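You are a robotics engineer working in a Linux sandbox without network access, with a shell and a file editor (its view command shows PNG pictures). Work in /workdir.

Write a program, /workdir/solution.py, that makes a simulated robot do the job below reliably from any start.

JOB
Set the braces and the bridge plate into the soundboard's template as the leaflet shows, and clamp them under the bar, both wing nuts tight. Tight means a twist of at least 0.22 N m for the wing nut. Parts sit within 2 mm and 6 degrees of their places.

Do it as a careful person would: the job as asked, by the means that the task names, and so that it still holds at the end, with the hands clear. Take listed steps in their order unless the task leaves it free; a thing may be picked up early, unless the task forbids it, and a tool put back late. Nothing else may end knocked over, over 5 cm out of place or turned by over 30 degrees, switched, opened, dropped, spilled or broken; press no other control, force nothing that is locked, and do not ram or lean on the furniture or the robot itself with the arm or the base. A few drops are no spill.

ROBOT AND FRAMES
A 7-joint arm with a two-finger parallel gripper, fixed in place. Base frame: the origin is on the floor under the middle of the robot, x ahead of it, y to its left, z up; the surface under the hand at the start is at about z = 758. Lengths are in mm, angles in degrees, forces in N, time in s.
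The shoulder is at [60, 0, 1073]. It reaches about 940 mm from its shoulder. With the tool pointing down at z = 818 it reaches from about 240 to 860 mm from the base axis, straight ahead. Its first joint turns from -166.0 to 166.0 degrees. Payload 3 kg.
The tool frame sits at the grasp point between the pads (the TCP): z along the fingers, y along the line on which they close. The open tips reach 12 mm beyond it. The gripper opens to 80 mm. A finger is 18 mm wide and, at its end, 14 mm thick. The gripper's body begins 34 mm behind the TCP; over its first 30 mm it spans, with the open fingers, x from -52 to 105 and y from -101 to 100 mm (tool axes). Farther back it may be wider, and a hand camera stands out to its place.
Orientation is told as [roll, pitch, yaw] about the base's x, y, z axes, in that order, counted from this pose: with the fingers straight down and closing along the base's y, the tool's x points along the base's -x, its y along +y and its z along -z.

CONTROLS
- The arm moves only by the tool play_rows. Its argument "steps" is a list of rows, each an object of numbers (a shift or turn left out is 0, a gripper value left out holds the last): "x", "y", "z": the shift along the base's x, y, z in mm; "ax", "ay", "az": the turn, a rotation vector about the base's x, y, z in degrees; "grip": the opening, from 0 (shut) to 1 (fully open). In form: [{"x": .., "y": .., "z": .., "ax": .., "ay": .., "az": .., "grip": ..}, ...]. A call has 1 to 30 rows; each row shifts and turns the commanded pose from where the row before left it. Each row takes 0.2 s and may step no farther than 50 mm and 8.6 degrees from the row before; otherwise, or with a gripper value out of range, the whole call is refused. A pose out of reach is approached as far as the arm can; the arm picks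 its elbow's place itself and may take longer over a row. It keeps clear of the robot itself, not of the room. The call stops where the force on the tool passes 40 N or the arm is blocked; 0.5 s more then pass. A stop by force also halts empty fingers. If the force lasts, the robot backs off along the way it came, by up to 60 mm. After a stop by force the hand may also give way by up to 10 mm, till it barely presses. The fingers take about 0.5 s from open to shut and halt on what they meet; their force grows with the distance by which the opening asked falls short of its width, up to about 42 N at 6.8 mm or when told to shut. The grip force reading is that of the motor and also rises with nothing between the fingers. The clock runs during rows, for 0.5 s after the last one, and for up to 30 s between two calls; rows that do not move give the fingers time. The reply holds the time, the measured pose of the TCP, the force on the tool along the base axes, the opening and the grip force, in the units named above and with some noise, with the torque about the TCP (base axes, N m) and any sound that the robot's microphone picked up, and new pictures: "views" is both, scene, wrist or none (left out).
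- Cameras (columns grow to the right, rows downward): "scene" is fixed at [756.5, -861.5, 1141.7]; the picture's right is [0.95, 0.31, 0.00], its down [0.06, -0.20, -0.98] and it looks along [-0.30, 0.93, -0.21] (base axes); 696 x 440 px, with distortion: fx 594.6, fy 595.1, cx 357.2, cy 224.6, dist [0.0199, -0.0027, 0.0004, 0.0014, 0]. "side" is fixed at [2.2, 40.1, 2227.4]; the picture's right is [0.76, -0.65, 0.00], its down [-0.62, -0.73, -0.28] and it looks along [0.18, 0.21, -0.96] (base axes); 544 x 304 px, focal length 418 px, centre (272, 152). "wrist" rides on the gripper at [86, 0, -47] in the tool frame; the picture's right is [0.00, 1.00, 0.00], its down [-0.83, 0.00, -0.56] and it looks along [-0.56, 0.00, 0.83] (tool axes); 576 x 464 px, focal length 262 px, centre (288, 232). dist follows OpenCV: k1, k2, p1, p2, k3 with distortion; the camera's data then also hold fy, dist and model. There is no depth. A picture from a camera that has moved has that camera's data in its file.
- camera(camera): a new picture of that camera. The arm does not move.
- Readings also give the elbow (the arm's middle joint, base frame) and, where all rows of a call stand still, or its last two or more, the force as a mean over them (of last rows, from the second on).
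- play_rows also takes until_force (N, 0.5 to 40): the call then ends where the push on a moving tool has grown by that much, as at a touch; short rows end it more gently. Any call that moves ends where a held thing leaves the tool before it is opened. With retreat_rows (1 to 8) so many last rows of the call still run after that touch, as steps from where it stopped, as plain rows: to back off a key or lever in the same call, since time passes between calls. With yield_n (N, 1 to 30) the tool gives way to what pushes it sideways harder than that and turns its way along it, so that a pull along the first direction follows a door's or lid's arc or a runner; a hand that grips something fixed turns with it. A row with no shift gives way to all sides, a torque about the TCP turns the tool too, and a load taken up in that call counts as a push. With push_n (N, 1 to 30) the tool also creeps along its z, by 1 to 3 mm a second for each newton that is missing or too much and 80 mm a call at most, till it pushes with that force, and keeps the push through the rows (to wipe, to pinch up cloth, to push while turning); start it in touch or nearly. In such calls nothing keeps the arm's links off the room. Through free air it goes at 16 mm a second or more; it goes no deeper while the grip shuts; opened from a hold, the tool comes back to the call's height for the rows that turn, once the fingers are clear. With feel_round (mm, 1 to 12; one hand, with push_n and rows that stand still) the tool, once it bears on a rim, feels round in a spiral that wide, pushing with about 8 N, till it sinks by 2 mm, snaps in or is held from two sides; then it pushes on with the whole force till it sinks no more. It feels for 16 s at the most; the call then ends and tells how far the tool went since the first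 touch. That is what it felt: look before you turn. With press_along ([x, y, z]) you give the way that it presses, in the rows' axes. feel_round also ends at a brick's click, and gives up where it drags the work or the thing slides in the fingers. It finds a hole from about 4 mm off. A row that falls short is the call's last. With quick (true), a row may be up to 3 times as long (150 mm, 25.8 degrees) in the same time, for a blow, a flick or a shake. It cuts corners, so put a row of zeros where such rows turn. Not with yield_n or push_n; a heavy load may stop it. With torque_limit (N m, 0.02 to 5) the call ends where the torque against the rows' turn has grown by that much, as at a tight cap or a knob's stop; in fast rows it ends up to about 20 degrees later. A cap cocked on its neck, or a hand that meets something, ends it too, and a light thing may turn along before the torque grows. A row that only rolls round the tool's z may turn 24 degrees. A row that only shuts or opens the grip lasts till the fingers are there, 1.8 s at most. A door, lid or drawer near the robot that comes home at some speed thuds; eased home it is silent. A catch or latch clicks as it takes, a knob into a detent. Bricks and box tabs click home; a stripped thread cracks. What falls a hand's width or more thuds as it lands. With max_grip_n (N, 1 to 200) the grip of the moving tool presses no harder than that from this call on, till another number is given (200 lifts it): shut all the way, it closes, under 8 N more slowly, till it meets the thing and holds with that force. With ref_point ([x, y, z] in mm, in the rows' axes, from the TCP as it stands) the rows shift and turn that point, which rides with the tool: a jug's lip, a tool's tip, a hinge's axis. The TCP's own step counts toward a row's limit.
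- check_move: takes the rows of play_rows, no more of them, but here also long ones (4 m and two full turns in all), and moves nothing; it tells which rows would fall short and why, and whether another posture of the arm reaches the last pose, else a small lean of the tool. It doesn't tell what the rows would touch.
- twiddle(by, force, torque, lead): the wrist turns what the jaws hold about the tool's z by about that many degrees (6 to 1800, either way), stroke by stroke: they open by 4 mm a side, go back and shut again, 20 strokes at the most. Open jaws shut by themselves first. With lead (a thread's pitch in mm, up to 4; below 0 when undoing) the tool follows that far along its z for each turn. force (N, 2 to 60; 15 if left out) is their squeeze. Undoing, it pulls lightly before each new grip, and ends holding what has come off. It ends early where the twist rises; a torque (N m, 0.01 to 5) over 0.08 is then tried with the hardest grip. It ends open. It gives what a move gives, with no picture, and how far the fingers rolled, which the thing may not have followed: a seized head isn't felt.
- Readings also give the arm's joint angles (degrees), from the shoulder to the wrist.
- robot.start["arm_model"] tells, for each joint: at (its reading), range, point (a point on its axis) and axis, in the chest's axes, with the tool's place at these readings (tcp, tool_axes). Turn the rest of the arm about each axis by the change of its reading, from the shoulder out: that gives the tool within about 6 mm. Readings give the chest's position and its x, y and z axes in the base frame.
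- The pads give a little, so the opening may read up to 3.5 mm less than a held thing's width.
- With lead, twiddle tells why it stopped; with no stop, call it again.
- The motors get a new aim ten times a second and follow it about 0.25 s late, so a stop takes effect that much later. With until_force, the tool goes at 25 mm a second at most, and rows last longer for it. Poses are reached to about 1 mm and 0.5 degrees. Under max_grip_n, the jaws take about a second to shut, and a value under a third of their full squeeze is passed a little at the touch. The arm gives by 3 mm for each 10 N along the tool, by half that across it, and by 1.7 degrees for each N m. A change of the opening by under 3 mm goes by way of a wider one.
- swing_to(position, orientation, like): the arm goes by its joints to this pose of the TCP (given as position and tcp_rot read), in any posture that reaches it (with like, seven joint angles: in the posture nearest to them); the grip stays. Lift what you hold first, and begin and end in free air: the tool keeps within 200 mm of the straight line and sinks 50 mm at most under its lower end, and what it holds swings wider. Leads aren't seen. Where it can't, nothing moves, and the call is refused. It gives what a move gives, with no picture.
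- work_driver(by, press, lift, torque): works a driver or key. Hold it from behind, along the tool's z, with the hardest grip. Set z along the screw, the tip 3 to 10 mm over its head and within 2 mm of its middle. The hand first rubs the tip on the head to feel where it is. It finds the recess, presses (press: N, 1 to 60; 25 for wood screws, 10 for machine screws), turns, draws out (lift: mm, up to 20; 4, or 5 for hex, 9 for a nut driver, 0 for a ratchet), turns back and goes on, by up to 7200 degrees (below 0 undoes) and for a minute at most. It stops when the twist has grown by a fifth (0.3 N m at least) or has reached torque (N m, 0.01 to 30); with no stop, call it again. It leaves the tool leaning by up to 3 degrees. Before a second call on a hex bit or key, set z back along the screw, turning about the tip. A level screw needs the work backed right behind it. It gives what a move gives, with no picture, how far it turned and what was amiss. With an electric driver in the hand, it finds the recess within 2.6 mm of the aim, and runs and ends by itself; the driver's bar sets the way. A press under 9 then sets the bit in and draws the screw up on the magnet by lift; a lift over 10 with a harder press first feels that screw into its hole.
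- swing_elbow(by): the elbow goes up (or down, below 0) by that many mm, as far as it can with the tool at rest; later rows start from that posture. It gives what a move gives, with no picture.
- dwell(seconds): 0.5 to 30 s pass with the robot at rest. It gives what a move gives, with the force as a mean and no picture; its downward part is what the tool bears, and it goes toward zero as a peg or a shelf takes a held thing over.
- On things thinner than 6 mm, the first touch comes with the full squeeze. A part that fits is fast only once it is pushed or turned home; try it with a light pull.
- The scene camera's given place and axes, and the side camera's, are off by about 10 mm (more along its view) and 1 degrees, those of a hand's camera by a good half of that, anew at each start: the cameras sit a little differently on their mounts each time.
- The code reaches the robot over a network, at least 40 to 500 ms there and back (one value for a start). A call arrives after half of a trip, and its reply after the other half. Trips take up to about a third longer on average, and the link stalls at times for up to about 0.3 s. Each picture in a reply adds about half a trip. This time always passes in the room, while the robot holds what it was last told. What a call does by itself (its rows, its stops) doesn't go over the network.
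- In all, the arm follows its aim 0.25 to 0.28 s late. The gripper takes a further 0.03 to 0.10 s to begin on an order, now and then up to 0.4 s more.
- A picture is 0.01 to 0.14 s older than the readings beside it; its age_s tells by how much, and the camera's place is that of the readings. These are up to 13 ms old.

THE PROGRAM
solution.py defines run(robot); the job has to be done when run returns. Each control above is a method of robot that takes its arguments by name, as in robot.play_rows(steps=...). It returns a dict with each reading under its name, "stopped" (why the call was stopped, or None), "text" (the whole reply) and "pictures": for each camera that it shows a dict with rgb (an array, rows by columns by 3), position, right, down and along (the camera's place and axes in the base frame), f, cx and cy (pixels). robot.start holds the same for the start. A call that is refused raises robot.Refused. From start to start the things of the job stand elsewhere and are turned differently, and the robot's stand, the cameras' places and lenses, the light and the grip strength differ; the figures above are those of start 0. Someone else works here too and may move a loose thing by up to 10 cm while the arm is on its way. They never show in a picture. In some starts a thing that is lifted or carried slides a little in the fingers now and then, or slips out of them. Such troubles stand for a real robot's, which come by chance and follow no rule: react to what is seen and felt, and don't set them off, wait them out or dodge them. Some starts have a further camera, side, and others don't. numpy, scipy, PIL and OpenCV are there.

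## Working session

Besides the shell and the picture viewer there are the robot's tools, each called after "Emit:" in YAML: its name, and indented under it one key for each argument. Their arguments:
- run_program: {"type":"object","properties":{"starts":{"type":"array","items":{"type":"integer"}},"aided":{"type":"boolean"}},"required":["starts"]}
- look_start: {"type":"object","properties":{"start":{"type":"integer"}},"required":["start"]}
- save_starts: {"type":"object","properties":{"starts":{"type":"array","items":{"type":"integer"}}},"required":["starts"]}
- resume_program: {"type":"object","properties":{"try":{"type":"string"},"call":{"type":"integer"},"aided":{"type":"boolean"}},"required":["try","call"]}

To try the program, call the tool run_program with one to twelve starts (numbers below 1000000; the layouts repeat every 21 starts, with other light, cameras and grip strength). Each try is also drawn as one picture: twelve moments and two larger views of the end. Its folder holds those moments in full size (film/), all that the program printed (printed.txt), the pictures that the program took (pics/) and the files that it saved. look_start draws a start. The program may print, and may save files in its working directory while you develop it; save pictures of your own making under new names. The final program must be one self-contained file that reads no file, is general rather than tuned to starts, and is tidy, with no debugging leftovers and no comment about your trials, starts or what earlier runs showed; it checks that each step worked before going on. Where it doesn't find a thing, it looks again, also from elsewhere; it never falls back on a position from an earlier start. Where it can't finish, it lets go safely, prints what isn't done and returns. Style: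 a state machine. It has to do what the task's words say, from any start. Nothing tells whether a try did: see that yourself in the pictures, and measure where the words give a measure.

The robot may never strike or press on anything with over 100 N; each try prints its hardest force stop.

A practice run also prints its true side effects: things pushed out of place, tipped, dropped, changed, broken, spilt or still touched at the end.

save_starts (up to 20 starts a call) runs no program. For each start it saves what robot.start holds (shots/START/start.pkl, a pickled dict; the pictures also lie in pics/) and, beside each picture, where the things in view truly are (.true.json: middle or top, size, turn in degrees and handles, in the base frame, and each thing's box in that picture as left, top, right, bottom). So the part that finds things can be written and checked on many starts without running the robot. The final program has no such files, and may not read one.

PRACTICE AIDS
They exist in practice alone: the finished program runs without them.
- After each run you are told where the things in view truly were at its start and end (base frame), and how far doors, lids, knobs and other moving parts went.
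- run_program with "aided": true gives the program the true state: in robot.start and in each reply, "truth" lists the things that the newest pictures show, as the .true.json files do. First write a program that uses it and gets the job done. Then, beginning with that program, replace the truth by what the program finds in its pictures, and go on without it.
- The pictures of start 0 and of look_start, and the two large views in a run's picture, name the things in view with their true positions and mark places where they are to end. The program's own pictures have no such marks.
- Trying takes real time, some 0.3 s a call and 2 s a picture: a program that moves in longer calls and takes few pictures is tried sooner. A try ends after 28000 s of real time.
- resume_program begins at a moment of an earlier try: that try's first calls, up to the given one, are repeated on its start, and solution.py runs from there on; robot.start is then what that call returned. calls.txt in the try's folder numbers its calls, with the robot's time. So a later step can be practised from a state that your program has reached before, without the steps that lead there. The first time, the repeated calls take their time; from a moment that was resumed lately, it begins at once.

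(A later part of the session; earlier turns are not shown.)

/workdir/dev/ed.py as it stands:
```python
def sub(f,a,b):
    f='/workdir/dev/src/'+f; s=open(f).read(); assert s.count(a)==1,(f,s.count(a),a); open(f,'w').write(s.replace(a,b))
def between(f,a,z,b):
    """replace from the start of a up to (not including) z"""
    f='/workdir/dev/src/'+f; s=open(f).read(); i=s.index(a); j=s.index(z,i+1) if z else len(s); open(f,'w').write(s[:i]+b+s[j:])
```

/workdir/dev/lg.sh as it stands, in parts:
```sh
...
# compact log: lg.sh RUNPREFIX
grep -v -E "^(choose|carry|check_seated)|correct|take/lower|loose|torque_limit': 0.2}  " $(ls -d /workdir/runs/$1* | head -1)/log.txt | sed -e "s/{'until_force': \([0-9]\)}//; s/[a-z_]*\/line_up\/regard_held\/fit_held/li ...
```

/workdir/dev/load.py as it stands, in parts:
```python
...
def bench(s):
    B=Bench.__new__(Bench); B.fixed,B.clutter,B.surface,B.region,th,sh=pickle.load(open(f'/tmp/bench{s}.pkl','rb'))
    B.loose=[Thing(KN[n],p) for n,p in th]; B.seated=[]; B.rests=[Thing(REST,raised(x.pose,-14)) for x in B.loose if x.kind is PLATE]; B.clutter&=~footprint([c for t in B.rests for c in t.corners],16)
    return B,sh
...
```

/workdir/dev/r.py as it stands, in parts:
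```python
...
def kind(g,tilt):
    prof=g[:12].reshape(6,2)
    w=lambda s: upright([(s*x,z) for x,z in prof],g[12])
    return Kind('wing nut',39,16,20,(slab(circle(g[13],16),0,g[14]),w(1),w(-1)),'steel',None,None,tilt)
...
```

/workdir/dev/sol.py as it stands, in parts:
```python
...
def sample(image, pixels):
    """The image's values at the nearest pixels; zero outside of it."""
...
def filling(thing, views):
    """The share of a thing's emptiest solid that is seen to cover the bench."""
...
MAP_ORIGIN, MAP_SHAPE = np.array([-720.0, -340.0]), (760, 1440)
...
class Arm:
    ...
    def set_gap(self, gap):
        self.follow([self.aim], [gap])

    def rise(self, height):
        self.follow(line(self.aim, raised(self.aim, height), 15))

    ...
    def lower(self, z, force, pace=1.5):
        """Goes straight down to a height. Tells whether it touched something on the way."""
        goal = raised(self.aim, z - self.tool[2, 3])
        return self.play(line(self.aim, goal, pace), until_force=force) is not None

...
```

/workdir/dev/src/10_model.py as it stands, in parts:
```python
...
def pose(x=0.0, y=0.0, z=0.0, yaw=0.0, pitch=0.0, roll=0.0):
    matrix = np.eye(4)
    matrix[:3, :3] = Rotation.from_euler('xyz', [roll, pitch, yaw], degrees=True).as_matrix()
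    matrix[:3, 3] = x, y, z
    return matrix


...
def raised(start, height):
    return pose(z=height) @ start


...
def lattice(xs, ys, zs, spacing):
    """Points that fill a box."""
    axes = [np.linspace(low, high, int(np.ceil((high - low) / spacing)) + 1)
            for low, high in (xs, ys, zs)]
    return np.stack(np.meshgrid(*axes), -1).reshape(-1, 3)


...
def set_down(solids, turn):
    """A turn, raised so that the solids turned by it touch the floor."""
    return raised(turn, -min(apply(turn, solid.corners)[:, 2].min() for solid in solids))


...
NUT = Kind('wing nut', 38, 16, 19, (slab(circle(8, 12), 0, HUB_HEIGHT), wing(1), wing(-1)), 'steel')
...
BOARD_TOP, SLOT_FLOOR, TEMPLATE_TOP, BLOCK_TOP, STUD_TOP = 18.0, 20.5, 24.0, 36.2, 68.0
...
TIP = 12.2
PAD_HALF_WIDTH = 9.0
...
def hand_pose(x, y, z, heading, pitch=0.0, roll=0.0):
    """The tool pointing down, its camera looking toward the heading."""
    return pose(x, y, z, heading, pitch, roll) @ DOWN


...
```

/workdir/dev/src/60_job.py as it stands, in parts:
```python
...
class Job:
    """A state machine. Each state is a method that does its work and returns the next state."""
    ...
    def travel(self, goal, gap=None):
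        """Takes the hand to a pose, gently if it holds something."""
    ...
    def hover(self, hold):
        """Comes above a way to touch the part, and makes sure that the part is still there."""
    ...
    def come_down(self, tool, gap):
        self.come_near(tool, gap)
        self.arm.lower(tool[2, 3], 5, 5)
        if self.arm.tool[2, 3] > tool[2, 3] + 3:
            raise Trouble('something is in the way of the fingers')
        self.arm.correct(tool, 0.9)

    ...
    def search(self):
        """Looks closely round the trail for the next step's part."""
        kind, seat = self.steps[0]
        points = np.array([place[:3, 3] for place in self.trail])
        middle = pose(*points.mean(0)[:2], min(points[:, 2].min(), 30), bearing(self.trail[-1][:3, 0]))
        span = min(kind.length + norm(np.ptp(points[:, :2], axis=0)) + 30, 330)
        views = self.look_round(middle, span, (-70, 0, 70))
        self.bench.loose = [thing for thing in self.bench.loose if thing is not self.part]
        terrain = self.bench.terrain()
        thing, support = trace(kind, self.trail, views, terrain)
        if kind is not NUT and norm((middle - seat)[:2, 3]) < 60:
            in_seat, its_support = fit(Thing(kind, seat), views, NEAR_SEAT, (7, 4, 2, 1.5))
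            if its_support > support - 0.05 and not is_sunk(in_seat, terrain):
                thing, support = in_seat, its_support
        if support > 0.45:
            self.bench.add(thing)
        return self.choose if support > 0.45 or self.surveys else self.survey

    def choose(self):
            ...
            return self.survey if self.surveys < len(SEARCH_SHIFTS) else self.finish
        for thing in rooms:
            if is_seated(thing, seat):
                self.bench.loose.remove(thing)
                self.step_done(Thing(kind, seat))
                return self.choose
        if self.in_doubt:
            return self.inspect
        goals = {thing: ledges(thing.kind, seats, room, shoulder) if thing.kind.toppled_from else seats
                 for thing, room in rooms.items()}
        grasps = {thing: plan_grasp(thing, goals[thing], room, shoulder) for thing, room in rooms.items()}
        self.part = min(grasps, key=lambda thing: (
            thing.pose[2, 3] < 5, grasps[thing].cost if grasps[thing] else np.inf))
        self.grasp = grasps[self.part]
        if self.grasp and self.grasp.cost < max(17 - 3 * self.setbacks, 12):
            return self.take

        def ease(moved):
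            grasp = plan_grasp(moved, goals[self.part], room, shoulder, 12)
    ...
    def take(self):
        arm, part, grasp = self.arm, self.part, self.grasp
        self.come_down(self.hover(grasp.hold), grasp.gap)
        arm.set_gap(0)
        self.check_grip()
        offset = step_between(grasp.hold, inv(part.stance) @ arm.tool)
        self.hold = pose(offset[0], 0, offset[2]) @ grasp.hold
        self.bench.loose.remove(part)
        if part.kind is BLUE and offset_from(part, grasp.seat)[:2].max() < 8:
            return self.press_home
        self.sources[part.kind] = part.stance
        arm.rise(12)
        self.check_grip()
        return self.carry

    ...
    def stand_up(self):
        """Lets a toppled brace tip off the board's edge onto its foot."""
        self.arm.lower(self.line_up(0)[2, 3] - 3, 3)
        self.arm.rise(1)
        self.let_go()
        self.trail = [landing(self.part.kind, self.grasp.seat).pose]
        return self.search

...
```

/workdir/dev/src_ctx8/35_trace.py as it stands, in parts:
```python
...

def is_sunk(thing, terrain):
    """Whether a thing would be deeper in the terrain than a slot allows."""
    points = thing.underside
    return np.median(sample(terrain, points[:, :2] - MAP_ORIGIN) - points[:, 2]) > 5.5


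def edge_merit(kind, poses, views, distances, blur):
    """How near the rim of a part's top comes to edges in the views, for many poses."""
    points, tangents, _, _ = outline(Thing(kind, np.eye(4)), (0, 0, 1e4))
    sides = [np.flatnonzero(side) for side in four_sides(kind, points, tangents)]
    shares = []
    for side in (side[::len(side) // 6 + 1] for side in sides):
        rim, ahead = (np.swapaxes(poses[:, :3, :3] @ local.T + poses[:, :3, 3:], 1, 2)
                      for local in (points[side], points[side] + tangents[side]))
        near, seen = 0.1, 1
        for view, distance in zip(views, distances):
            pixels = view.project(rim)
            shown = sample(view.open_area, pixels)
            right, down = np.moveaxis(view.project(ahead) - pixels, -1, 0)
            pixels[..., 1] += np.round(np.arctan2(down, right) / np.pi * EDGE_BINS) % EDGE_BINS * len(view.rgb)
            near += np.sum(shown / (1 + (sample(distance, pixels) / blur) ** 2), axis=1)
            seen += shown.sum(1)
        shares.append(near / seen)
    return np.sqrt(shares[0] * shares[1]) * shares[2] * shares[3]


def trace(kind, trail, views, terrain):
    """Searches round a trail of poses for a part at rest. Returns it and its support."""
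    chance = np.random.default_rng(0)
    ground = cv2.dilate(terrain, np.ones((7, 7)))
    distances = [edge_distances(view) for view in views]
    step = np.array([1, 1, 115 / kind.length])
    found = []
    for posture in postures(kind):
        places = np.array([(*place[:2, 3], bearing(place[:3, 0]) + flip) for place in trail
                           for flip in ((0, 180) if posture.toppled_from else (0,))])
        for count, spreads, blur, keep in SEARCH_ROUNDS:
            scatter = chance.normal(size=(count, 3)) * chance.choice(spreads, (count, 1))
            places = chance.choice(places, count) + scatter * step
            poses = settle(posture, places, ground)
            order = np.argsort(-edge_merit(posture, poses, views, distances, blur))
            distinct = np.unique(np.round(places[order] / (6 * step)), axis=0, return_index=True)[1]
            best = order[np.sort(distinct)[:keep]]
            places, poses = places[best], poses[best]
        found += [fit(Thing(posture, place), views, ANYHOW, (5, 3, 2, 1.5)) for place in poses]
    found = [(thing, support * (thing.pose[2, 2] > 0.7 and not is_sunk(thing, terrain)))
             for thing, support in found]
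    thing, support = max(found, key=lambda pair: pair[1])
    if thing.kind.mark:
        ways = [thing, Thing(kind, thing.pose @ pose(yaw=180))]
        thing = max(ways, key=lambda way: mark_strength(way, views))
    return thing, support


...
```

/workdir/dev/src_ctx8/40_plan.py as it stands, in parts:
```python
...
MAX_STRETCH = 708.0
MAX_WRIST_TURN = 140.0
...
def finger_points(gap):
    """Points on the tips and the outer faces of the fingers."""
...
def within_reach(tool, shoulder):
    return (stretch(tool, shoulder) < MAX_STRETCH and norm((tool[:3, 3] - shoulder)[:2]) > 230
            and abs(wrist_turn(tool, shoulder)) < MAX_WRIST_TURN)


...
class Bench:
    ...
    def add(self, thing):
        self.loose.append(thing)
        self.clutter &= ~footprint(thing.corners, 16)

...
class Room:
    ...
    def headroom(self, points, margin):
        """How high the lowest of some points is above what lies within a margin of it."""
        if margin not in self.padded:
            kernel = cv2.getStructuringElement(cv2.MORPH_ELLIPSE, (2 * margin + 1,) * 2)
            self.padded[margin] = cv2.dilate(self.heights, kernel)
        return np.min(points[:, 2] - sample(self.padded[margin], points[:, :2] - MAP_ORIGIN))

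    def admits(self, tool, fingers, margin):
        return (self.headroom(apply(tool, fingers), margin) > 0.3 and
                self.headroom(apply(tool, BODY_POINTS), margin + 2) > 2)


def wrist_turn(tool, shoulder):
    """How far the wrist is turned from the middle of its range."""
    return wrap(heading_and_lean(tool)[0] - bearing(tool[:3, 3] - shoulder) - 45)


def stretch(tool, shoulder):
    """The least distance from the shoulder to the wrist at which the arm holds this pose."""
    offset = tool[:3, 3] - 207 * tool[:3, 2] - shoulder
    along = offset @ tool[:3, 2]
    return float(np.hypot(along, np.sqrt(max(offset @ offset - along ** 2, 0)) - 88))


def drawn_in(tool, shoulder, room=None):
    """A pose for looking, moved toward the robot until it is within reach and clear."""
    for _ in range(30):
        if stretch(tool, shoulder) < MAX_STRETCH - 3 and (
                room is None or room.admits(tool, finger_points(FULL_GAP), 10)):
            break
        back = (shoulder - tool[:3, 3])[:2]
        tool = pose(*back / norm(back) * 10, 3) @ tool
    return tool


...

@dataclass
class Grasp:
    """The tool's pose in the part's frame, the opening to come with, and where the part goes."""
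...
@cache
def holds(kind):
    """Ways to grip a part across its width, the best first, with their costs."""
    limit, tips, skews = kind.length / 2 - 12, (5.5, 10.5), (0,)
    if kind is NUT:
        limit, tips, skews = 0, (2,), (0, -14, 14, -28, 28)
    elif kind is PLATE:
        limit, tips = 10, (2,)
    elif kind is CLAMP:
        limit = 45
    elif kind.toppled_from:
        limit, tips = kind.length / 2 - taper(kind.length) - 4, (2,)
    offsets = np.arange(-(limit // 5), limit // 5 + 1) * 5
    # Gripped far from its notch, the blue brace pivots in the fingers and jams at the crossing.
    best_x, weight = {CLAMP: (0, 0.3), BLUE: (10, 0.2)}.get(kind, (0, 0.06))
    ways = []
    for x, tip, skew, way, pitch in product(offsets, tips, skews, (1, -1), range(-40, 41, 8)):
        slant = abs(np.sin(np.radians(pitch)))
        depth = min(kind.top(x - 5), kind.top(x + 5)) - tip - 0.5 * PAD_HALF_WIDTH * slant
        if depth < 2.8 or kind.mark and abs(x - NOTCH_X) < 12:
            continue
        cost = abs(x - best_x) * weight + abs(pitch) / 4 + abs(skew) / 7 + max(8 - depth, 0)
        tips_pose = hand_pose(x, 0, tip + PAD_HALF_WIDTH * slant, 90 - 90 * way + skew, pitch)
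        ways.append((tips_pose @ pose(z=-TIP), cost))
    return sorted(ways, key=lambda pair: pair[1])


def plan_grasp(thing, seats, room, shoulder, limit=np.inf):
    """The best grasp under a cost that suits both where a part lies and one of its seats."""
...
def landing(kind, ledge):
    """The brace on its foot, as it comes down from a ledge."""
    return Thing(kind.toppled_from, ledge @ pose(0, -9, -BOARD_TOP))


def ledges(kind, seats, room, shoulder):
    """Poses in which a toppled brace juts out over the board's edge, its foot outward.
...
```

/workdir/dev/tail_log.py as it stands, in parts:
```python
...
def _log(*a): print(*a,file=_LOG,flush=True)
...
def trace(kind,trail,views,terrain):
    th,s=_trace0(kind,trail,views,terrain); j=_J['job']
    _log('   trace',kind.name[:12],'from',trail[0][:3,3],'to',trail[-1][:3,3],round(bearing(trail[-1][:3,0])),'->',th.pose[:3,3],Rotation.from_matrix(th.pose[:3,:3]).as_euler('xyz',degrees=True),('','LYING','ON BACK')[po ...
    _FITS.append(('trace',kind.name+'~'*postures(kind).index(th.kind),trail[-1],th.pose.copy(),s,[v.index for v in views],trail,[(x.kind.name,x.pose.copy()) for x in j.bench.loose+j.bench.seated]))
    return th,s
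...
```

```bash
cd /workdir && python3 - <<'EOF'
import sys; sys.path.insert(0,'dev')
from ed import *
sub('35_trace.py','''    found = [(thing, support * (thing.pose[2, 2] > 0.7 and not is_sunk(thing, terrain)))
             for thing, support in found]
''','''    found = [(thing, support * min(2 * filling(thing, views), 1) * can_rest(thing, terrain))
             for thing, support in found]
''')
between('35_trace.py','def is_sunk','def edge_merit','''def can_rest(thing, terrain):
    """Whether a thing is fairly level, below the studs' tops and no deeper than a slot allows."""
    points = thing.underside
    sunk = np.median(sample(terrain, points[:, :2] - MAP_ORIGIN) - points[:, 2])
    return thing.pose[2, 2] > 0.7 and thing.pose[2, 3] < STUD_TOP + 4 and sunk < 5.5


''')
sub('60_job.py','not is_sunk(in_seat, terrain)','can_rest(in_seat, terrain)')
sub('60_job.py','''        if support > 0.45:
            self.bench.add(thing)
        return self.choose if support > 0.45 or self.surveys else self.survey
''','''        found = support > (0.3 if kind is NUT else 0.45)
        if found:
            self.bench.add(thing)
        return self.choose if found or self.surveys else self.survey
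''')
# planning
sub('40_plan.py','''    return (stretch(tool, shoulder) < MAX_STRETCH and norm((tool[:3, 3] - shoulder)[:2]) > 230
            and abs(wrist_turn(tool, shoulder)) < MAX_WRIST_TURN)
''','''    return (stretch(tool, shoulder) < MAX_STRETCH and norm((tool[:3, 3] - shoulder)[:2]) > 230 and
            abs(wrist_turn(tool, shoulder)) < MAX_WRIST_TURN and wrist_place(tool, shoulder)[2] > 115)
''')
between('40_plan.py','def stretch','def drawn_in','''def wrist_place(tool, shoulder):
    """Where the wrist is when the arm holds this pose with the least stretch."""
    behind = tool[:3, 3] - 207 * tool[:3, 2]
    inward = shoulder - behind
    inward -= inward @ tool[:3, 2] * tool[:3, 2]
    return behind + 88 * inward / norm(inward)


def stretch(tool, shoulder):
    return norm(wrist_place(tool, shoulder) - shoulder)


''')
sub('40_plan.py','''    limit, tips, skews = kind.length / 2 - 12, (5.5, 10.5), (0,)
''','''    if kind.tilt:
        return wing_holds()
    limit, tips, skews = kind.length / 2 - 12, (5.5, 10.5), (0,)
''')
sub('40_plan.py','''@cache
def holds(kind):''','''def wing_holds():
    """Ways to grip a toppled nut by the ends of its wings, with the lowest corners of the pads."""
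    ways = []
    for lean, way in product(range(0, 49, 8), (1, -1)):
        x, z = 6 - 7 * np.sin(np.radians(2 * lean)), 0.5 + PAD_HALF_WIDTH * np.sin(np.radians(lean))
        ways.append((hand_pose(x, 0, z, 90 - 90 * way, way * lean) @ pose(z=-TIP), lean / 16))
    return ways


@cache
def holds(kind):''')
sub('40_plan.py','''@dataclass
class Slide:''','''def footings(nut, room, shoulder):
    """Poses on the bench in which a toppled nut is as near to upright as the hand can turn it."""
    places = sorted([nut.pose[:3, 3], *lattice((-420, 420), (-160, 80), (0, 0), 60)],
                    key=lambda place: norm(place - nut.pose[:3, 3]))
    places = [place for place in places if room.headroom(lattice(*[(-30, 30)] * 2, (1, 1), 6) +
                                                         place * (1, 1, 0), 5) > 0][:3]
    for tilt in (15, 25, 35, 60):
        turn = set_down(nut.kind.solids, pose(pitch=tilt - nut.kind.tilt))
        ways = [pose(*place[:2], 0, yaw) @ turn for place in places for yaw in range(0, 360, 30)]
        if plan_grasp(nut, ways, room, shoulder, 14):
            break
    return ways


def goals_for(thing, seats, room, shoulder):
    """Where a part goes next: to its seat, or first to where it gets back on its foot."""
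    if thing.kind.tilt:
        return footings(thing, room, shoulder)
    return ledges(thing.kind, seats, room, shoulder) if thing.kind.toppled_from else seats


@dataclass
class Slide:''')
sub('60_job.py','''        goals = {thing: ledges(thing.kind, seats, room, shoulder) if thing.kind.toppled_from else seats
                 for thing, room in rooms.items()}
''','''        goals = {thing: goals_for(thing, seats, room, shoulder) for thing, room in rooms.items()}
''')
sub('60_job.py','''        self.come_down(self.hover(grasp.hold), grasp.gap)
        arm.set_gap(0)
''','''        self.come_down(self.hover(grasp.hold), grasp.gap)
        if part.kind.tilt:
            arm.lower(arm.tool[2, 3] - 3, 1.5, 0.5)
        arm.set_gap(0)
''')
sub('60_job.py','''        """Lets a toppled brace tip off the board's edge onto its foot."""
''','''        """Lets a toppled part tip back onto its foot."""
''')
sub('60_job.py','''        self.trail = [landing(self.part.kind, self.grasp.seat).pose]
''','''        if not self.part.kind.tilt:
            self.trail = [landing(self.part.kind, self.grasp.seat).pose]
''')
EOF
cat > dev/tail_x12.py <<'EOF'
# lay nuts down on purpose, then let the program stand them up
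_init=Job.__init__
def __init__(self,robot):
    _init(self,robot); self.steps=self.steps[-2:]; self.n=0; self.rng=np.random.default_rng(int(robot.start['position'][0]*10)%1000)
Job.__init__=__init__
_carry=Job.carry
def carry(self):
    if self.part.kind is not NUT: return _carry(self)
    arm=self.arm; room=self.bench.room(); self.n+=1; self.rounds=self.setbacks=0
    places=sorted(lattice((-420,420),(-160,80),(0,0),20),key=lambda p:norm(p-self.part.pose[:3,3]))
    for p in places:
        if room.headroom(lattice((-48,48),(-48,48),(1,1),6)+p,5)>0: break
    for k in range(200):
        tool=hand_pose(*p[:2],0,self.rng.uniform(0,360),self.rng.choice([-1,1])*self.rng.uniform(25,45),self.rng.choice([-1,1])*self.rng.uniform(15,30))
        tool=raised(tool,self.rng.uniform(42,52))
        if within_reach(tool,arm.shoulder) and room.admits(tool,finger_points(40),5): break
    self.travel(tool); self.trail=[pose(*p)]
    arm.set_gap(40); self.hold=None; arm.rise(40); _log('LAID',self.n)
    return self.search
Job.carry=carry
_goals=goals_for
def goals_for(thing,seats,room,shoulder):
    w=_goals(thing,seats,room,shoulder)
    if thing.kind.tilt: _log('   tilt left',round(thing.kind.tilt-np.degrees(np.arctan2(w[0][2,0],w[0][2,2]))),'ways',len(w))
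    return w
_choose=Job.choose
def choose(self):
    lying=[t for t in self.bench.loose if t.kind.tilt]
    if self.n>=7 and not lying: return self.finish
    if lying:
        keep=self.bench.loose; cand=self.candidates
        self.candidates=lambda:lying
        try: return _choose(self)
        finally: del self.candidates
    return _choose(self)
Job.choose=choose
EOF
sed -i "s/('','LYING','ON BACK')\[postures(kind).index(th.kind)\]/(('','ON WINGS','SIDE+','SIDE-') if kind is NUT else ('','LYING','ON BACK'))[postures(kind).index(th.kind)]/" dev/tail_log.py
python3 dev/build.py log x12
```

```text
(no output)
```

Emit:
run_program:
  starts: [33,38]

```text
start 33: the program ran to its end; ended at 690 s after 285 calls; force stops 0; side effects: none; picture: runs/042_start33/film.png
truly, at the start (base frame, mm): red-marked cross brace middle [132.0, 551.0, 748.0], turned 41.0 degrees; blue-marked cross brace middle [177.0, 662.0, 748.0], turned 45.0 degrees; wide shoulder brace middle [10.0, 609.0, 748.0], turned -94.0 degrees; long tone bar middle [127.0, 777.0, 748.0], turned 101.0 degrees; short tone bar middle [529.0, 153.0, 748.0], turned 42.0 degrees; finger brace middle [454.0, 82.0, 746.0], turned 52.0 degrees; finger brace middle [735.0, 225.0, 746.0], turned 94.0 degrees; finger brace middle [538.0, 20.0, 746.0], turned -157.0 degrees; finger brace middle [781.0, 114.0, 746.0], turned 130.0 degrees; flat neck graft middle [545.0, 106.0, 744.0], turned 28.0 degrees; bridge plate middle [639.0, 214.0, 756.0], turned 50.0 degrees; clamp bar middle [279.0, 263.0, 749.0], turned -46.0 degrees; wing nut middle [575.0, -24.0, 750.0], turned -93.0 degrees; wing nut middle [696.0, 305.0, 750.0], turned 45.0 degrees; bridge plate rest middle [639.0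, 214.0, 747.0], turned -40.0 degrees
truly, at the end (base frame, mm): red-marked cross brace middle [132.0, 551.0, 748.0], turned 41.0 degrees; blue-marked cross brace middle [177.0, 662.0, 748.0], turned 45.0 degrees; wide shoulder brace middle [10.0, 609.0, 748.0], turned -94.0 degrees; long tone bar middle [127.0, 777.0, 748.0], turned 101.0 degrees; short tone bar middle [529.0, 153.0, 748.0], turned 42.0 degrees; finger brace middle [454.0, 82.0, 746.0], turned 52.0 degrees; finger brace middle [735.0, 225.0, 746.0], turned 94.0 degrees; finger brace middle [538.0, 20.0, 746.0], turned -157.0 degrees; finger brace middle [781.0, 114.0, 746.0], turned 130.0 degrees; flat neck graft middle [545.0, 106.0, 744.0], turned 28.0 degrees; bridge plate middle [639.0, 214.0, 756.0], turned 50.0 degrees; clamp bar middle [279.0, 263.0, 749.0], turned -46.0 degrees; wing nut middle [201.0, 815.0, 750.0], turned -86.0 degrees; wing nut middle [657.0, 20.0, 750.0], turned -4.0 degrees; leaflet middle [657.0, 570.0, 873.0], turned -44.0 degrees
take: the wing nut is not between the fingers
Not done: wing nut, wing nut

start 38: the program ran to its end; ended at 1905 s after 874 calls; force stops 0; side effects: none; picture: runs/042_start38/film.png
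truly, at the start (base frame, mm): red-marked cross brace middle [152.0, 618.0, 748.0], turned 45.0 degrees; blue-marked cross brace middle [131.0, 688.0, 748.0], turned -133.0 degrees; wide shoulder brace middle [76.0, 693.0, 748.0], turned 46.0 degrees; long tone bar middle [70.0, 797.0, 748.0], turned -124.0 degrees; short tone bar middle [476.0, 212.0, 748.0], turned 42.0 degrees; finger brace middle [561.0, 152.0, 746.0], turned 130.0 degrees; finger brace middle [699.0, 366.0, 746.0], turned 33.0 degrees; finger brace middle [636.0, 373.0, 746.0], turned 152.0 degrees; finger brace middle [659.0, 180.0, 746.0], turned -92.0 degrees; flat neck graft middle [732.0, 128.0, 744.0], turned 47.0 degrees; bridge plate middle [677.0, 270.0, 756.0], turned 54.0 degrees; clamp bar middle [260.0, 363.0, 749.0], turned -42.0 degrees; wing nut middle [579.0, 214.0, 750.0], turned 2.0 degrees; wing nut middle [490.0, 150.0, 750.0], turned 131.0 degrees; bridge plate rest middle [677.0, 270.0, 747.0], turned -36.0 degrees
truly, at the end (base frame, mm): red-marked cross brace middle [152.0, 618.0, 748.0], turned 45.0 degrees; blue-marked cross brace middle [131.0, 688.0, 748.0], turned -133.0 degrees; wide shoulder brace middle [76.0, 693.0, 748.0], turned 46.0 degrees; long tone bar middle [70.0, 797.0, 748.0], turned -124.0 degrees; short tone bar middle [472.0, 214.0, 748.0], turned 45.0 degrees; finger brace middle [553.0, 148.0, 746.0], turned 117.0 degrees; finger brace middle [699.0, 366.0, 746.0], turned 33.0 degrees; finger brace middle [636.0, 373.0, 746.0], turned 152.0 degrees; finger brace middle [659.0, 180.0, 746.0], turned -92.0 degrees; flat neck graft middle [732.0, 128.0, 744.0], turned 47.0 degrees; bridge plate middle [677.0, 270.0, 756.0], turned 54.0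 degrees; clamp bar middle [260.0, 363.0, 749.0], turned -42.0 degrees; wing nut middle [628.0, 116.0, 750.0], turned 27.0 degrees; wing nut middle [138.0, 873.0, 748.0], turned -114.0 degrees; leaflet middle [559.0, 765.0, 873.0], turned -53.0 degrees
take: the wing nut is not where it was
choose: the hand has no room at the wing nut
choose: the hand has no room at the wing nut
choose: the hand has no room at the wing nut
slide_clear: the wing nut is not where it was
choose: the hand has no room at the wing nut
take: something is in the way of the fingers
take: something is in the way of the fingers
take: the wing nut is not between the fingers
take: the wing nut is not where it was
choose: the hand has no room at the wing nut
take: the wing nut is not where it was
take: the part has left the hand
take: the wing nut is not where it was
Not done: wing nut, wing nut
```

```bash
cd /workdir && for r in 042_start33 042_start38; do echo == $r; grep -E "LAID|trace|tilt left|TROUBLE|part \[|stand_up/lower|fit take|take/lower" runs/$r/log.txt | sed -e 's/trace wing nut from.*->/->/; s/np.float64//; s/array//g; s/  */ /g; s/slide False cpu [0-9]*//; s/pics \[\([0-9]*\).*/p\1/' | cut -c1-150 | head -90; done
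```

```text
== 042_start33
 part [296.72 132.78 0. ] 90 grasp (([ 0. , 0. , 14.2]), 0, ([0., 0.]), 28, (0.0)) 
 fit take/hover wing nut [-0.38 0.21 0. 0. 0. 0.03] 0.77 p13
LAID 1
 -> [387.06 -25.89 -0.45] [ -1.94 -0.62 139.25] SIDE+ 0.75 p14
 tilt left 35 ways 36
 part [387.06 -25.89 -0.45] 139 grasp (([ 5.76, 0. , 15.65]), 0, ([ 0., 24.]), 48, (2.2)) 
 fit take/hover wing nut [-0.16 -0.11 -0. 0. 0. -0.68] 0.84 p17
 play take/lower {'until_force': 1.5} in row 3: TOUCH [-0.31 0.59 3.25 0.12 -0.2 0.07] F [-0.07 0.07 -0.3 ] T [0.01, 0.02, 0.01] gap 47.9
 play stand_up/lower {'until_force': 3} in row 7: TOUCH [-0.57 -0.31 3.55 -0.03 0.03 -0.18] F [-0.35 0.64 -0.2 ] T [-0.02, 0.0, 0.01] gap 36.3
 -> [394.43 -40.17 -0.06] [-0.25 -0.11 45.22] 0.57 p18
 part [ 443.14 -185.23 0. ] 133 grasp (([ 0. , 0. , 14.2]), 0, ([0., 0.]), 28, (0.0)) 
 fit take/hover wing nut [-0.28 0.41 0. 0. 0. -0.4 ] 0.87 p21
LAID 2
 -> [-414.59 143.55 0.07] [ -1.02 1.47 -50.34] 0.41 p22
 part [394.43 -40.17 -0.06] 45 grasp (([ 0. , 0. , 14.2]), 0, ([0., 0.]), 28, (0.0)) 
 fit take/hover wing nut [-0.15 0.27 -0. -0. 0. 0.02] 0.87 p25
LAID 3
 -> [399.69 -34.76 0.23] [-0.13 0.43 -1.11] 0.82 p26
 part [399.69 -34.76 0.23] -1 grasp (([ 0. , 0. , 14.2]), 0, ([0., 0.]), 28, (0.0)) 
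 fit take/hover wing nut [-0.85 -0.12 0. 0. -0. 0.09] 0.91 p29
LAID 4
 -> [404.18 -57.29 -0.26] [-0.57 0.49 3.56] 0.79 p30
 part [404.18 -57.29 -0.26] 4 grasp (([ 0. , 0. , 14.2]), 0, ([0., 0.]), 28, (0.0)) 
 fit take/hover wing nut [-0.37 0.03 0. -0. 0. 0.02] 0.81 p33
LAID 5
 -> [427.18 -67.19 0.36] [ 1.89 -1.21 -4.82] ON WINGS 0.79 p34
 tilt left 60 ways 36
 part [427.18 -67.19 0.36] -5 grasp (([ 5.65, -0. , 14.71]), 180, ([ 0., 16.]), 50, (1.0)) 
 fit take/hover wing nut [-0.24 0.01 0. -0. 0. -1.01] 0.65 p37
 play take/lower {'until_force': 1.5} in row 6: TOUCH [ 0.95 -0.87 1.33 -0.14 -0.07 -0.14] F [0.14 0.28 0.1 ] T [-0.01, -0.01, -0.03] gap 49.8
 play stand_up/lower {'until_force': 3} in row 7: TOUCH [ 0.68 -0.75 2.56 -0.22 -0.07 -0.23] F [-0.07 0.78 0.7 ] T [-0.02, -0.01, 0.03] gap 37.6
 -> [425.99 -69.01 1.15] [ 37.61 -0.58 -174.48] SIDE- 0.79 p38
 tilt left 25 ways 36
 part [425.99 -69.01 1.15] -174 grasp (([ 5.65, -0. , 14.71]), 180, ([ 0., 16.]), 48, (1.0)) 
 fit take/hover wing nut [ 1.03 0.52 -0. -0. -0. 2.42] 0.58 p41
 play take/lower {'until_force': 1.5} in row 6: TOUCH [-1.07 -0.7 0.38 0.16 0.05 0.11] F [-0.28 -0.57 0.3 ] T [-0.01, -0.02, 0.0] gap 48.3
 TROUBLE the wing nut is not between the fingers
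 -> [459.8 -79.77 1.29] [-38.12 -2.97 -13.82] SIDE+ 0.88 p44
 -> [ 240.2 -194.46 1.2 ] [ 9.68 -0.67 -155.73] SIDE+ 0.14 p42
 -> [ -0.14 -286.42 -0.86] [ -1.19 -0.89 122.76] SIDE- 0.08 p52
 -> [-268.91 -26.6 5.7 ] [-4.53 3.66 99.59] 0.24 p48
 -> [-429.67 -108.7 1.34] [ 9.75 1.78 151.36] 0.2 p47
 -> [ 381.63 -178.67 5.92] [ -0.18 25.52 -23.17] ON WINGS 0.2 p43
 -> [ 282.42 -118.63 -0.34] [-4.28 6.15 86.33] 0.18 p45
 -> [ 581.33 -152.95 4.39] [ 3.11 32. 125.27] ON WINGS 0.17 p43
 -> [283.96 -80.05 -1.79] [ 6.79 2.35 -87.55] 0.21 p45
 -> [-319.48 85.18 6.19] [ 9.18 4.02 -71.94] 0.37 p48
 -> [463.91 -77.6 2.32] [-21.9 -33.35 -2.58] ON WINGS 0.86 p44
 -> [661.69 -83.25 -2.35] [ 1.32 -12.57 -90.31] SIDE- 0.34 p44
 -> [665.36 -29.91 -0.11] [-1.23 4.5 83.97] SIDE- 0.34 p44
 -> [622.22 32.51 4.63] [ -8.9 18.04 -101.91] SIDE- 0.33 p44
 -> [279.09 16.74 1.81] [ 0.73 5.61 43.64] SIDE- 0.18 p45
 -> [-410.02 135.65 6.37] [ 15.33 28.08 -144.83] SIDE+ 0.28 p48
 -> [492.28 54.22 2.67] [ 1.3 12.62 87.42] ON WINGS 0.21 p44
 -> [371.17 106.92 -0.64] [-11.63 22.14 -4.55] SIDE- 0.18 p44
 -> [-208.05 -5.14 65.88] [ -5.62 -4.75 120.11] SIDE+ 0.26 p49
 -> [-104.23 132.35 18.7 ] [ 1.67 29.01 90.19] ON WINGS 0.34 p49
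 -> [-47.83 -58. 19.16] [ -3.71 3.71 -43.97] SIDE+ 0.22 p49
 -> [-108.29 128.34 22.17] [-7.86 30.68 73.15] ON WINGS 0.31 p50
 -> [30.42 6.21 19.32] [ -2.35 -0.49 133.91] SIDE+ 0.19 p51
 -> [38.17 9.71 18.62] [ 13.93 -0.19 -40.33] ON WINGS 0.25 p50
 -> [205.88 -4.93 69.53] [ -4.26 5.69 152.25] 0.31 p51
 -> [205.22 4.4 68.91] [-2.09 -0.27 27.79] 0.39 p45
 -> [460.9 -75.09 -0.27] [ 1.02 -1.96 -13.38] SIDE- 0.74 p53
 tilt left 15 ways 36
 part [460.9 -75.09 -0.27] -13 grasp (([ 6.95, 0. , 15.7 ]), 0, ([ 0., 40.]), 48, (2.6)) 
 fit take/hover wing nut [ 0.18 0.14 0. -0. 0. -0.06] 0.73 p56
 play take/lower {'until_force': 1.5} in row 5: TOUCH [ 1.85 0.66 2.38 0.11 0.1 -0.18] F [-0.28 -0.14 1.1 ] T [-0.01, 0.04, -0.01] gap 48.0
 play stand_up/lower {'until_force': 3} in row 6: TOUCH [-0.92 -0.71 3.6 -0.13 -0.38 0.26] F [-0.35 -1.06 0.2 ] T [0.0, -0.03, 0.04] gap 36.4
 -> [460.84 -87.8 -0.28] [ 0.42 -0.36 164.84] 0.55 p57
 part [460.84 -87.8 -0.28] 165 grasp (([ 0. , 0. , 14.2]), 0, ([0., 0.]), 28, (0.0)) 
 fit take/hover wing nut [ 0.38 -0.26 0. 0. -0. 0.26] 0.83 p60
LAID 6
 -> [400.2 -92.81 -0.17] [ -0.16 0.56 -37.7 ] 0.44 p61
 part [400.2 -92.81 -0.17] -38 grasp (([ 0. , 0. , 14.2]), 180, ([0., 0.]), 28, (0.0)) 
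 fit take/hover wing nut [-0.07 0.07 0. 0. -0. -0.11] 0.79 p64
LAID 7
 -> [470.68 -96.55 -0.08] [-0.1 0.33 41.42] 0.86 p65
== 042_start38
 part [ 310.79 -172.96 0. ] -4 grasp (([ 0. , 0. , 14.2]), 180, ([0., 0.]), 28, (0.0)) 
 fit take/hover wing nut [ 0. 0. 0. 0. 0. -0.] 0.0 p13
 TROUBLE the wing nut is not where it was
 part [ 397.86 -219.56 0. ] 40 grasp (([ 0. , 0. , 14.2]), 0, ([0., 0.]), 28, (0.0)) 
 fit take/hover wing nut [-0.46 0.16 0. 0. 0. -0.07] 0.76 p25
LAID 1
 -> [-449.43 90.9 -0.12] [ -2.49 0.39 -159.49] SIDE+ 0.48 p26
 tilt left 60 ways 36
 TROUBLE the hand has no room at the wing nut
 -> [-449.31 90.95 -0.03] [ -1.34 0.36 -157.52] SIDE+ 0.71 p35
 -> [ -24.8 -124.98 20.54] [ 1.58 -36.05 118.55] SIDE+ 0.12 p39
 -> [ 207.59 -141.63 15.9 ] [-16.13 -6.02 -71.5 ] SIDE- 0.11 p38
 -> [-255.08 -14.81 6.73] [-11.4 3.91 107.68] 0.31 p35
 -> [-324.73 -111.22 6.12] [ -13.06 -1.39 -102.25] 0.19 p35
 -> [ 580.85 -149.58 3.37] [ -3.4 0.81 -155.45] ON WINGS 0.14 p30
 -> [-261.54 -12.12 1.8 ] [ 0.68 -7.23 177.11] ON WINGS 0.2 p35
 -> [330.92 -68.06 6.08] [ 0.02 0.86 -132.7 ] 0.3 p30
 -> [-456.39 24.91 0.33] [ -25.87 -1.44 -169.76] SIDE- 0.15 p35
 -> [584.04 -81.84 -1. ] [-22.53 11.07 -95.25] SIDE- 0.19 p31
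 -> [487.37 15.26 -0.9 ] [-11.74 32.16 -16.78] SIDE+ 0.13 p31
 -> [395.56 39.79 1.54] [ 1.55 -2.6 98.25] SIDE+ 0.13 p31
 -> [663.38 -32.41 1.24] [ -3.97 -12.29 -79.07] SIDE- 0.3 p31
 -> [584.79 99.57 0.88] [ 10.71 -16.11 -7.76] SIDE- 0.26 p31
 -> [406.09 40.31 4.94] [ 18.14 0.7 -88.75] SIDE+ 0.18 p31
 -> [-451.73 87.9 2.44] [ 21.28 -29.13 -168.75] ON WINGS 0.75 p35
 -> [247.73 81.36 2.3 ] [ 13.2 -4.22 -164.05] 0.13 p32
 -> [301.88 122.2 0.59] [ 1.67 -3.27 -102.18] 0.3 p32
 -> [-260. -12.55 1.3 ] [-4.58 -0.83 89.71] 0.27 p36
 -> [-259.96 -12.17 2.19] [ 2.88 3.77 -65.79] 0.3 p36
 -> [-29.61 -39.82 20.27] [-11.36 -5.4 132.14] SIDE- 0.19 p36
 -> [-50.73 51.8 23.28] [ -5.07 -4.17 138.85] 0.19 p37
 -> [ 123.11 -124.98 18.69] [ -0.75 2.51 -113.08] SIDE+ 0.15 p38
 -> [68.5 46.47 24.29] [ 17.8 0.66 -154.81] ON WINGS 0.19 p37
 -> [ 139.59 -128.7 17.12] [ 1.25 -9.04 101.35] SIDE- 0.26 p38
 -> [205.02 4.92 65.79] [ -3.4 -1.89 120.36] 0.23 p32
 -> [-449.47 90.75 -0.1 ] [ -2.65 -0.35 -159.94] SIDE+ 0.64 p40
 tilt left 60 ways 36
 TROUBLE the hand has no room at the wing nut
 -> [-449.19 90.76 -0.17] [ -2.54 -0.07 -159.9 ] SIDE+ 0.71 p43
 tilt left 60 ways 36
 TROUBLE the hand has no room at the wing nut
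 part [328.3 -64.65 0. ] 47 grasp (([ 0. , 0. , 14.2]), 0, ([0., 0.]), 28, (0.0)) 
 fit take/hover wing nut [-0.43 0.2 0. 0. 0. -0.46] 0.87 p57
LAID 2
 -> [ 356.94 -116.78 -0.29] [ 2.04 2.67 123.34] SIDE- 0.11 p58
 part [376.31 -98.58 0. ] 156 grasp (([ 1.5 , -0.8 , 15.33]), -28, ([3.76, 7.06]), 20, (20.0)) slide (0.0, 0.0, ([0., 0.]), ([13.3 , 6.94])) cpu 2
 TROUBLE the wing nut is not where it was
 TROUBLE the hand has no room at the wing nut
 -> [374.84 -97.46 -0.67] [ 2.87 0.46 -51.53] SIDE- 0.71 p84
 tilt left 60 ways 36
 part [374.84 -97.46 -0.67] -52 grasp None slide (0.0, 0.0, ([0., 0.]), ([11.74, 9.33])) cpu 1
 -> [382.73 -94.22 -0.08] [ 0.11 -4.53 -48.62] SIDE- 0.65 p88
 tilt left 25 ways 36
 part [382.73 -94.22 -0.08] -49 grasp (([ 5.65, -0. , 16.49]), 180, ([ 0., 16.]), 42, (10.6)) 
 fit take/hover wing nut [-0.36 -0.03 0. 0. 0. 0.89] 0.28 p91
 TROUBLE something is in the way of the fingers
 -> [379.11 -97.55 1.8 ] [-37.71 -2.67 -50.11] SIDE+ 0.81 p94
 -> [ -41.14 -133.85 15.74] [-0.85 5.72 30.97] 0.09 p102
 -> [-255.4 -14.71 6.34] [-10.62 4.28 105.59] 0.28 p98
 -> [ 168.72 -134.99 16.08] [ 8.1 -3.8 -94.27] ON WINGS 0.13 p101
 -> [-324.62 -111.48 5.28] [ -11.28 -2.52 -102.53] 0.21 p98
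 -> [-322.92 -112.49 0.62] [-3.66 3.82 90.6 ] 0.17 p98
 -> [ 576.37 -151.22 7.79] [ 4.99 -0.97 113.58] ON WINGS 0.12 p93
 -> [382.67 -93.91 0. ] [ 1.32 -1.46 -49.86] SIDE- 0.81 p93
 -> [379.12 -97.55 1.79] [-37.63 -2.7 -50.04] SIDE+ 0.81 p94
 -> [-453.81 18.47 -2.7 ] [-15.24 5.74 -93.35] 0.16 p98
 -> [662.73 -83.64 -0.76] [ 9.08 -16.26 -90.46] SIDE- 0.34 p94
 -> [493.86 12.04 1.83] [ 0.5 10.9 179.54] ON WINGS 0.16 p94
 -> [379.2 -97.65 1.8 ] [-37.41 -3.43 -49.37] SIDE+ 0.84 p94
 -> [667.32 -29.96 -1.49] [-15.86 7.42 85.61] SIDE- 0.24 p94
 -> [619.47 28.61 1.94] [ -7.58 -6.29 -33.99] SIDE- 0.3 p94
 -> [406.06 40.19 6.03] [ 20.97 0.65 -88.52] SIDE+ 0.21 p94
 -> [214.1 124.96 19.89] [-20.79 -0.27 -5.01] SIDE- 0.12 p95
 -> [-449.39 90.61 0.2 ] [ -0.68 -0.42 -158.21] SIDE+ 0.66 p98
 -> [303.39 126.25 -5.48] [-1.29 -0.54 78.41] 0.23 p95
 -> [-207.33 0.7 66.87] [ 2.05 -7.07 108.35] SIDE+ 0.31 p99
 -> [-259.49 -13.22 4.13] [ 1.28 2.95 -68.97] 0.3 p99
 -> [-23.43 -45.72 24.24] [ -3.16 -0.42 -135.79] 0.16 p99
 -> [24.28 12.43 23.61] [ 1.06 0.8 136.71] SIDE- 0.21 p100
 -> [31.44 8.92 23.59] [ -3.25 -18.11 -137.49] 0.2 p101
 -> [68.17 46.51 23.9 ] [ 18.3 3.52 -156.38] ON WINGS 0.15 p100
 -> [204.09 5.06 64.39] [ -2.77 -2.85 120.77] 0.3 p101
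 -> [204.79 3.89 66.93] [ 3.75 -1.79 151.32] 0.34 p95
 -> [383.2 -97.79 2.22] [-20.66 -30.16 -40.39] ON WINGS 0.64 p103
 tilt left 60 ways 36
 part [383.2 -97.79 2.22] -40 grasp None slide (0.0, 0.0, ([0., 0.]), ([ 3.8 , 14.51])) cpu 2
 -> [ 386.2 -100.63 0.32] [ 1.46 -0.18 -48.98] ON WINGS 0.76 p107
 tilt left 60 ways 36
 part [ 386.2 -100.63 0.32] -49 grasp None slide (0.0, 0.0, ([0., 0.]), ([14.47, 3.96])) cpu 2
 -> [386.1 -95.56 -0.6 ] [ 3.13 -2.2 -53.58] SIDE- 0.6 p111
```

```bash
cd /workdir && python3 - <<'EOF'
import sys; sys.path.insert(0,'dev')
from ed import *
between('40_plan.py','def wing_holds','@cache\ndef holds','''def wing_holds():
    """Ways to grip a toppled nut by the ends of its wings, with the lowest corners of the pads."""
    ways = []
    for lean, way in product(range(0, 49, 8), (1, -1)):
        corner = hand_pose(np.interp(lean, (0, 16, 48), (13, 7.5, 5.5)), 0, 0.5, 90 - 90 * way, way * lean)
        ways.append((corner @ pose(way * PAD_HALF_WIDTH, 0, -TIP), lean / 16))
    return ways


''')
sub('60_job.py','arm.lower(arm.tool[2, 3] - 3, 1.5, 0.5)','arm.lower(arm.tool[2, 3] - 4, 3, 0.7)')
sub('35_trace.py','''    thing, support = max(found, key=lambda pair: pair[1])
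''','''    thing, support = max(found, key=lambda pair: pair[1] * (pair[0].pose[2, 2] ** 4 if kind is NUT else 1))
''')
EOF
grep -n "choose wing nut" runs/040_start31/log.txt runs/040_start34/log.txt | head; sed -n 1,3p runs/040_start31/calls.txt; wc -l runs/040_start31/calls.txt; python3 dev/health.py 040_start31 040_start47 040_start41 | grep -v "to \[.* 170 "
```

```text
runs/040_start31/log.txt:196:choose wing nut t 618.6 pic 57
runs/040_start31/log.txt:221:choose wing nut t 780.6 pic 58
runs/040_start34/log.txt:188:choose wing nut t 588.9 pic 53
runs/040_start34/log.txt:214:choose wing nut t 766.5 pic 54
1 2.2 s play_rows
2 3.0 s play_rows
3 5.9 s play_rows
494 runs/040_start31/calls.txt
040_start31 {'search': 1, 'recover': 1} short 0 |j3| 41.5 j7 -136.1 54.6 j6 0.7
   seated: min support (0.64, 'clamp') max off (0.77, 'short') hover (0.16, 'clamp') feels [['wide', 2]]
    TROUBLE the part has left the hand
    trace flat neck gr from [509.05 -84.25 0. ] to [499.31 -77.96 90.59] 25 -> [509.18 -83.15 -0.41] [ 0.43 0.08 23.24] 0.96 pics [41, 42, 43]
040_start41 {'slide_clear': 12, 'search': 16, 'press_home': 1, 'inspect': 2, 'recover': 2} short 0 |j3| 46.3 j7 -144.8 83.7 j6 1.2
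   seated: min support (0.33, 'red-marked') max off (5.88, 'red-marked') hover (0.38, 'short') feels [['blue-marked', 2]]
    trace blue-marked from [-277.22 -12.13 0. ] to [-283.49 -25.76 0. ] 91 -> [-282.11 -24.06 -0.24] [-0. 0. 91.12] 0.91 pics [20, 21, 22]
    trace blue-marked from [-2.34 21.27 24.34] to [-2.34 21.27 24.34] -45 -> [-0.4 21.06 29.96] [ -1.58 -5.14 -43.91] 0.23 pics [26, 27, 28]
    TROUBLE the blue-marked cross brace does not go into its place
    trace blue-marked from [-282.23 -25.02 13.79] to [-282.23 -25.02 13.79] 91 -> [-281.77 -23.79 -0.44] [-0.08 -0.02 91.25] 0.91 pics [30, 31, 32]
    trace red-marked c from [ -3.16 -21.21 20.5 ] to [ -3.16 -21.21 20.5 ] 45 -> [ -6.36 -17.95 24.13] [25.66 -0.05 45.03] LYING 0.89 pics [37, 38, 39]
    TROUBLE the red-marked cross brace is not between the fingers
    trace red-marked c from [ -6.36 -17.95 24.13] to [ -6.36 -17.95 24.13] 45 -> [ -3.24 -20.97 19.71] [-0.69 -0.02 45.05] 0.86 pics [41, 42, 43]
    trace short tone b from [306.72 116.44 0. ] to [310.99 102.06 0. ] 17 -> [310.84 101.61 -0.65] [ 0.16 0.14 16.35] 0.92 pics [51, 52, 53]
    trace wing nut from [248.38 -94.87 0. ] to [ 260.51 -103.7 0. ] 67 -> [248.45 -96.02 -0.53] [ 0.28 0.25 68.8 ] 0.86 pics [84, 85, 86]
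    trace wing nut from [248.45 -96.02 -0.53] to [ 260.87 -104.42 -0.53] 69 -> [248.71 -98.4 -0.65] [ 0.18 0.31 76.22] 0.88 pics [88, 89, 90]
    trace wing nut from [248.71 -98.4 -0.65] to [ 260.28 -107.94 -0.65] 76 -> [246.5 -98.22 -0.92] [ 0.17 0.09 76.8 ] 0.81 pics [92, 93, 94]
    trace wing nut from [246.5 -98.22 -0.92] to [ 259.98 -104.81 -0.92] 77 -> [245.44 -98.77 -0.77] [ 0.27 0.27 77.02] 0.86 pics [96, 97, 98]
    trace wing nut from [245.44 -98.77 -0.77] to [ 260.06 -102.14 -0.77] 77 -> [246.6 -98.53 -0.56] [ 0.41 0.31 77.48] 0.77 pics [100, 101, 102]
    trace wing nut from [246.6 -98.53 -0.56] to [ 260.15 -104.96 -0.56] 77 -> [244.47 -99.06 -0.63] [ 0.22 0.37 83.93] 0.84 pics [104, 105, 106]
    trace wing nut from [244.47 -99.06 -0.63] to [ 259.38 -100.65 -0.63] 84 -> [244.46 -98.6 -0.54] [ 0.47 0.36 84.56] 0.86 pics [108, 109, 110]
    trace wing nut from [244.46 -98.6 -0.54] to [ 259.39 -100.02 -0.54] 85 -> [243.1 -97.73 -0.61] [ 0.74 0.55 82.68] 0.83 pics [112, 113, 114]
    trace wing nut from [243.1 -97.73 -0.61] to [ 255.68 -105.91 -0.61] 83 -> [ 249.75 -102.24 -0.41] [ 0.13 0.26 82.7 ] 0.85 pics [116, 117, 118]
    trace wing nut from [ 249.75 -102.24 -0.41] to [ 260.2 -113.01 -0.41] 83 -> [ 256.6 -108.79 -0.77] [ 0.16 0.28 81.49] 0.79 pics [120, 121, 122]
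040_start47 {'slide_clear': 1, 'search': 3, 'recover': 2} short 0 |j3| 151.0 j7 -150.5 74.3 j6 -0.8
   seated: min support (0.61, 'clamp') max off (1.36, 'short') hover (0.44, 'wing') feels []
    TROUBLE the part has left the hand
    trace wing nut from [-273.87 -95.15 24.6 ] to [-262.82 -0.65 20.9 ] 174 -> [-267.08 -30.02 -1. ] [ -0.09 -0.43 -176.42] 0.72 pics [54, 55, 56]
    TROUBLE the part has left the hand
    trace wing nut from [-175.36 -162.89 34. ] to [-263.9 -185.64 21.4 ] -171 -> [-235.37 -140.33 -0.89] [ 1.04 0.46 123.51] 0.72 pics [58, 59, 60]
    trace wing nut from [-235.37 -140.33 -0.89] to [-249.65 -135.72 -0.89] 124 -> [-247.87 -134.79 -0.54] [ 0.36 0.3 123.11] 0.58 pics [63, 64, 65]
```

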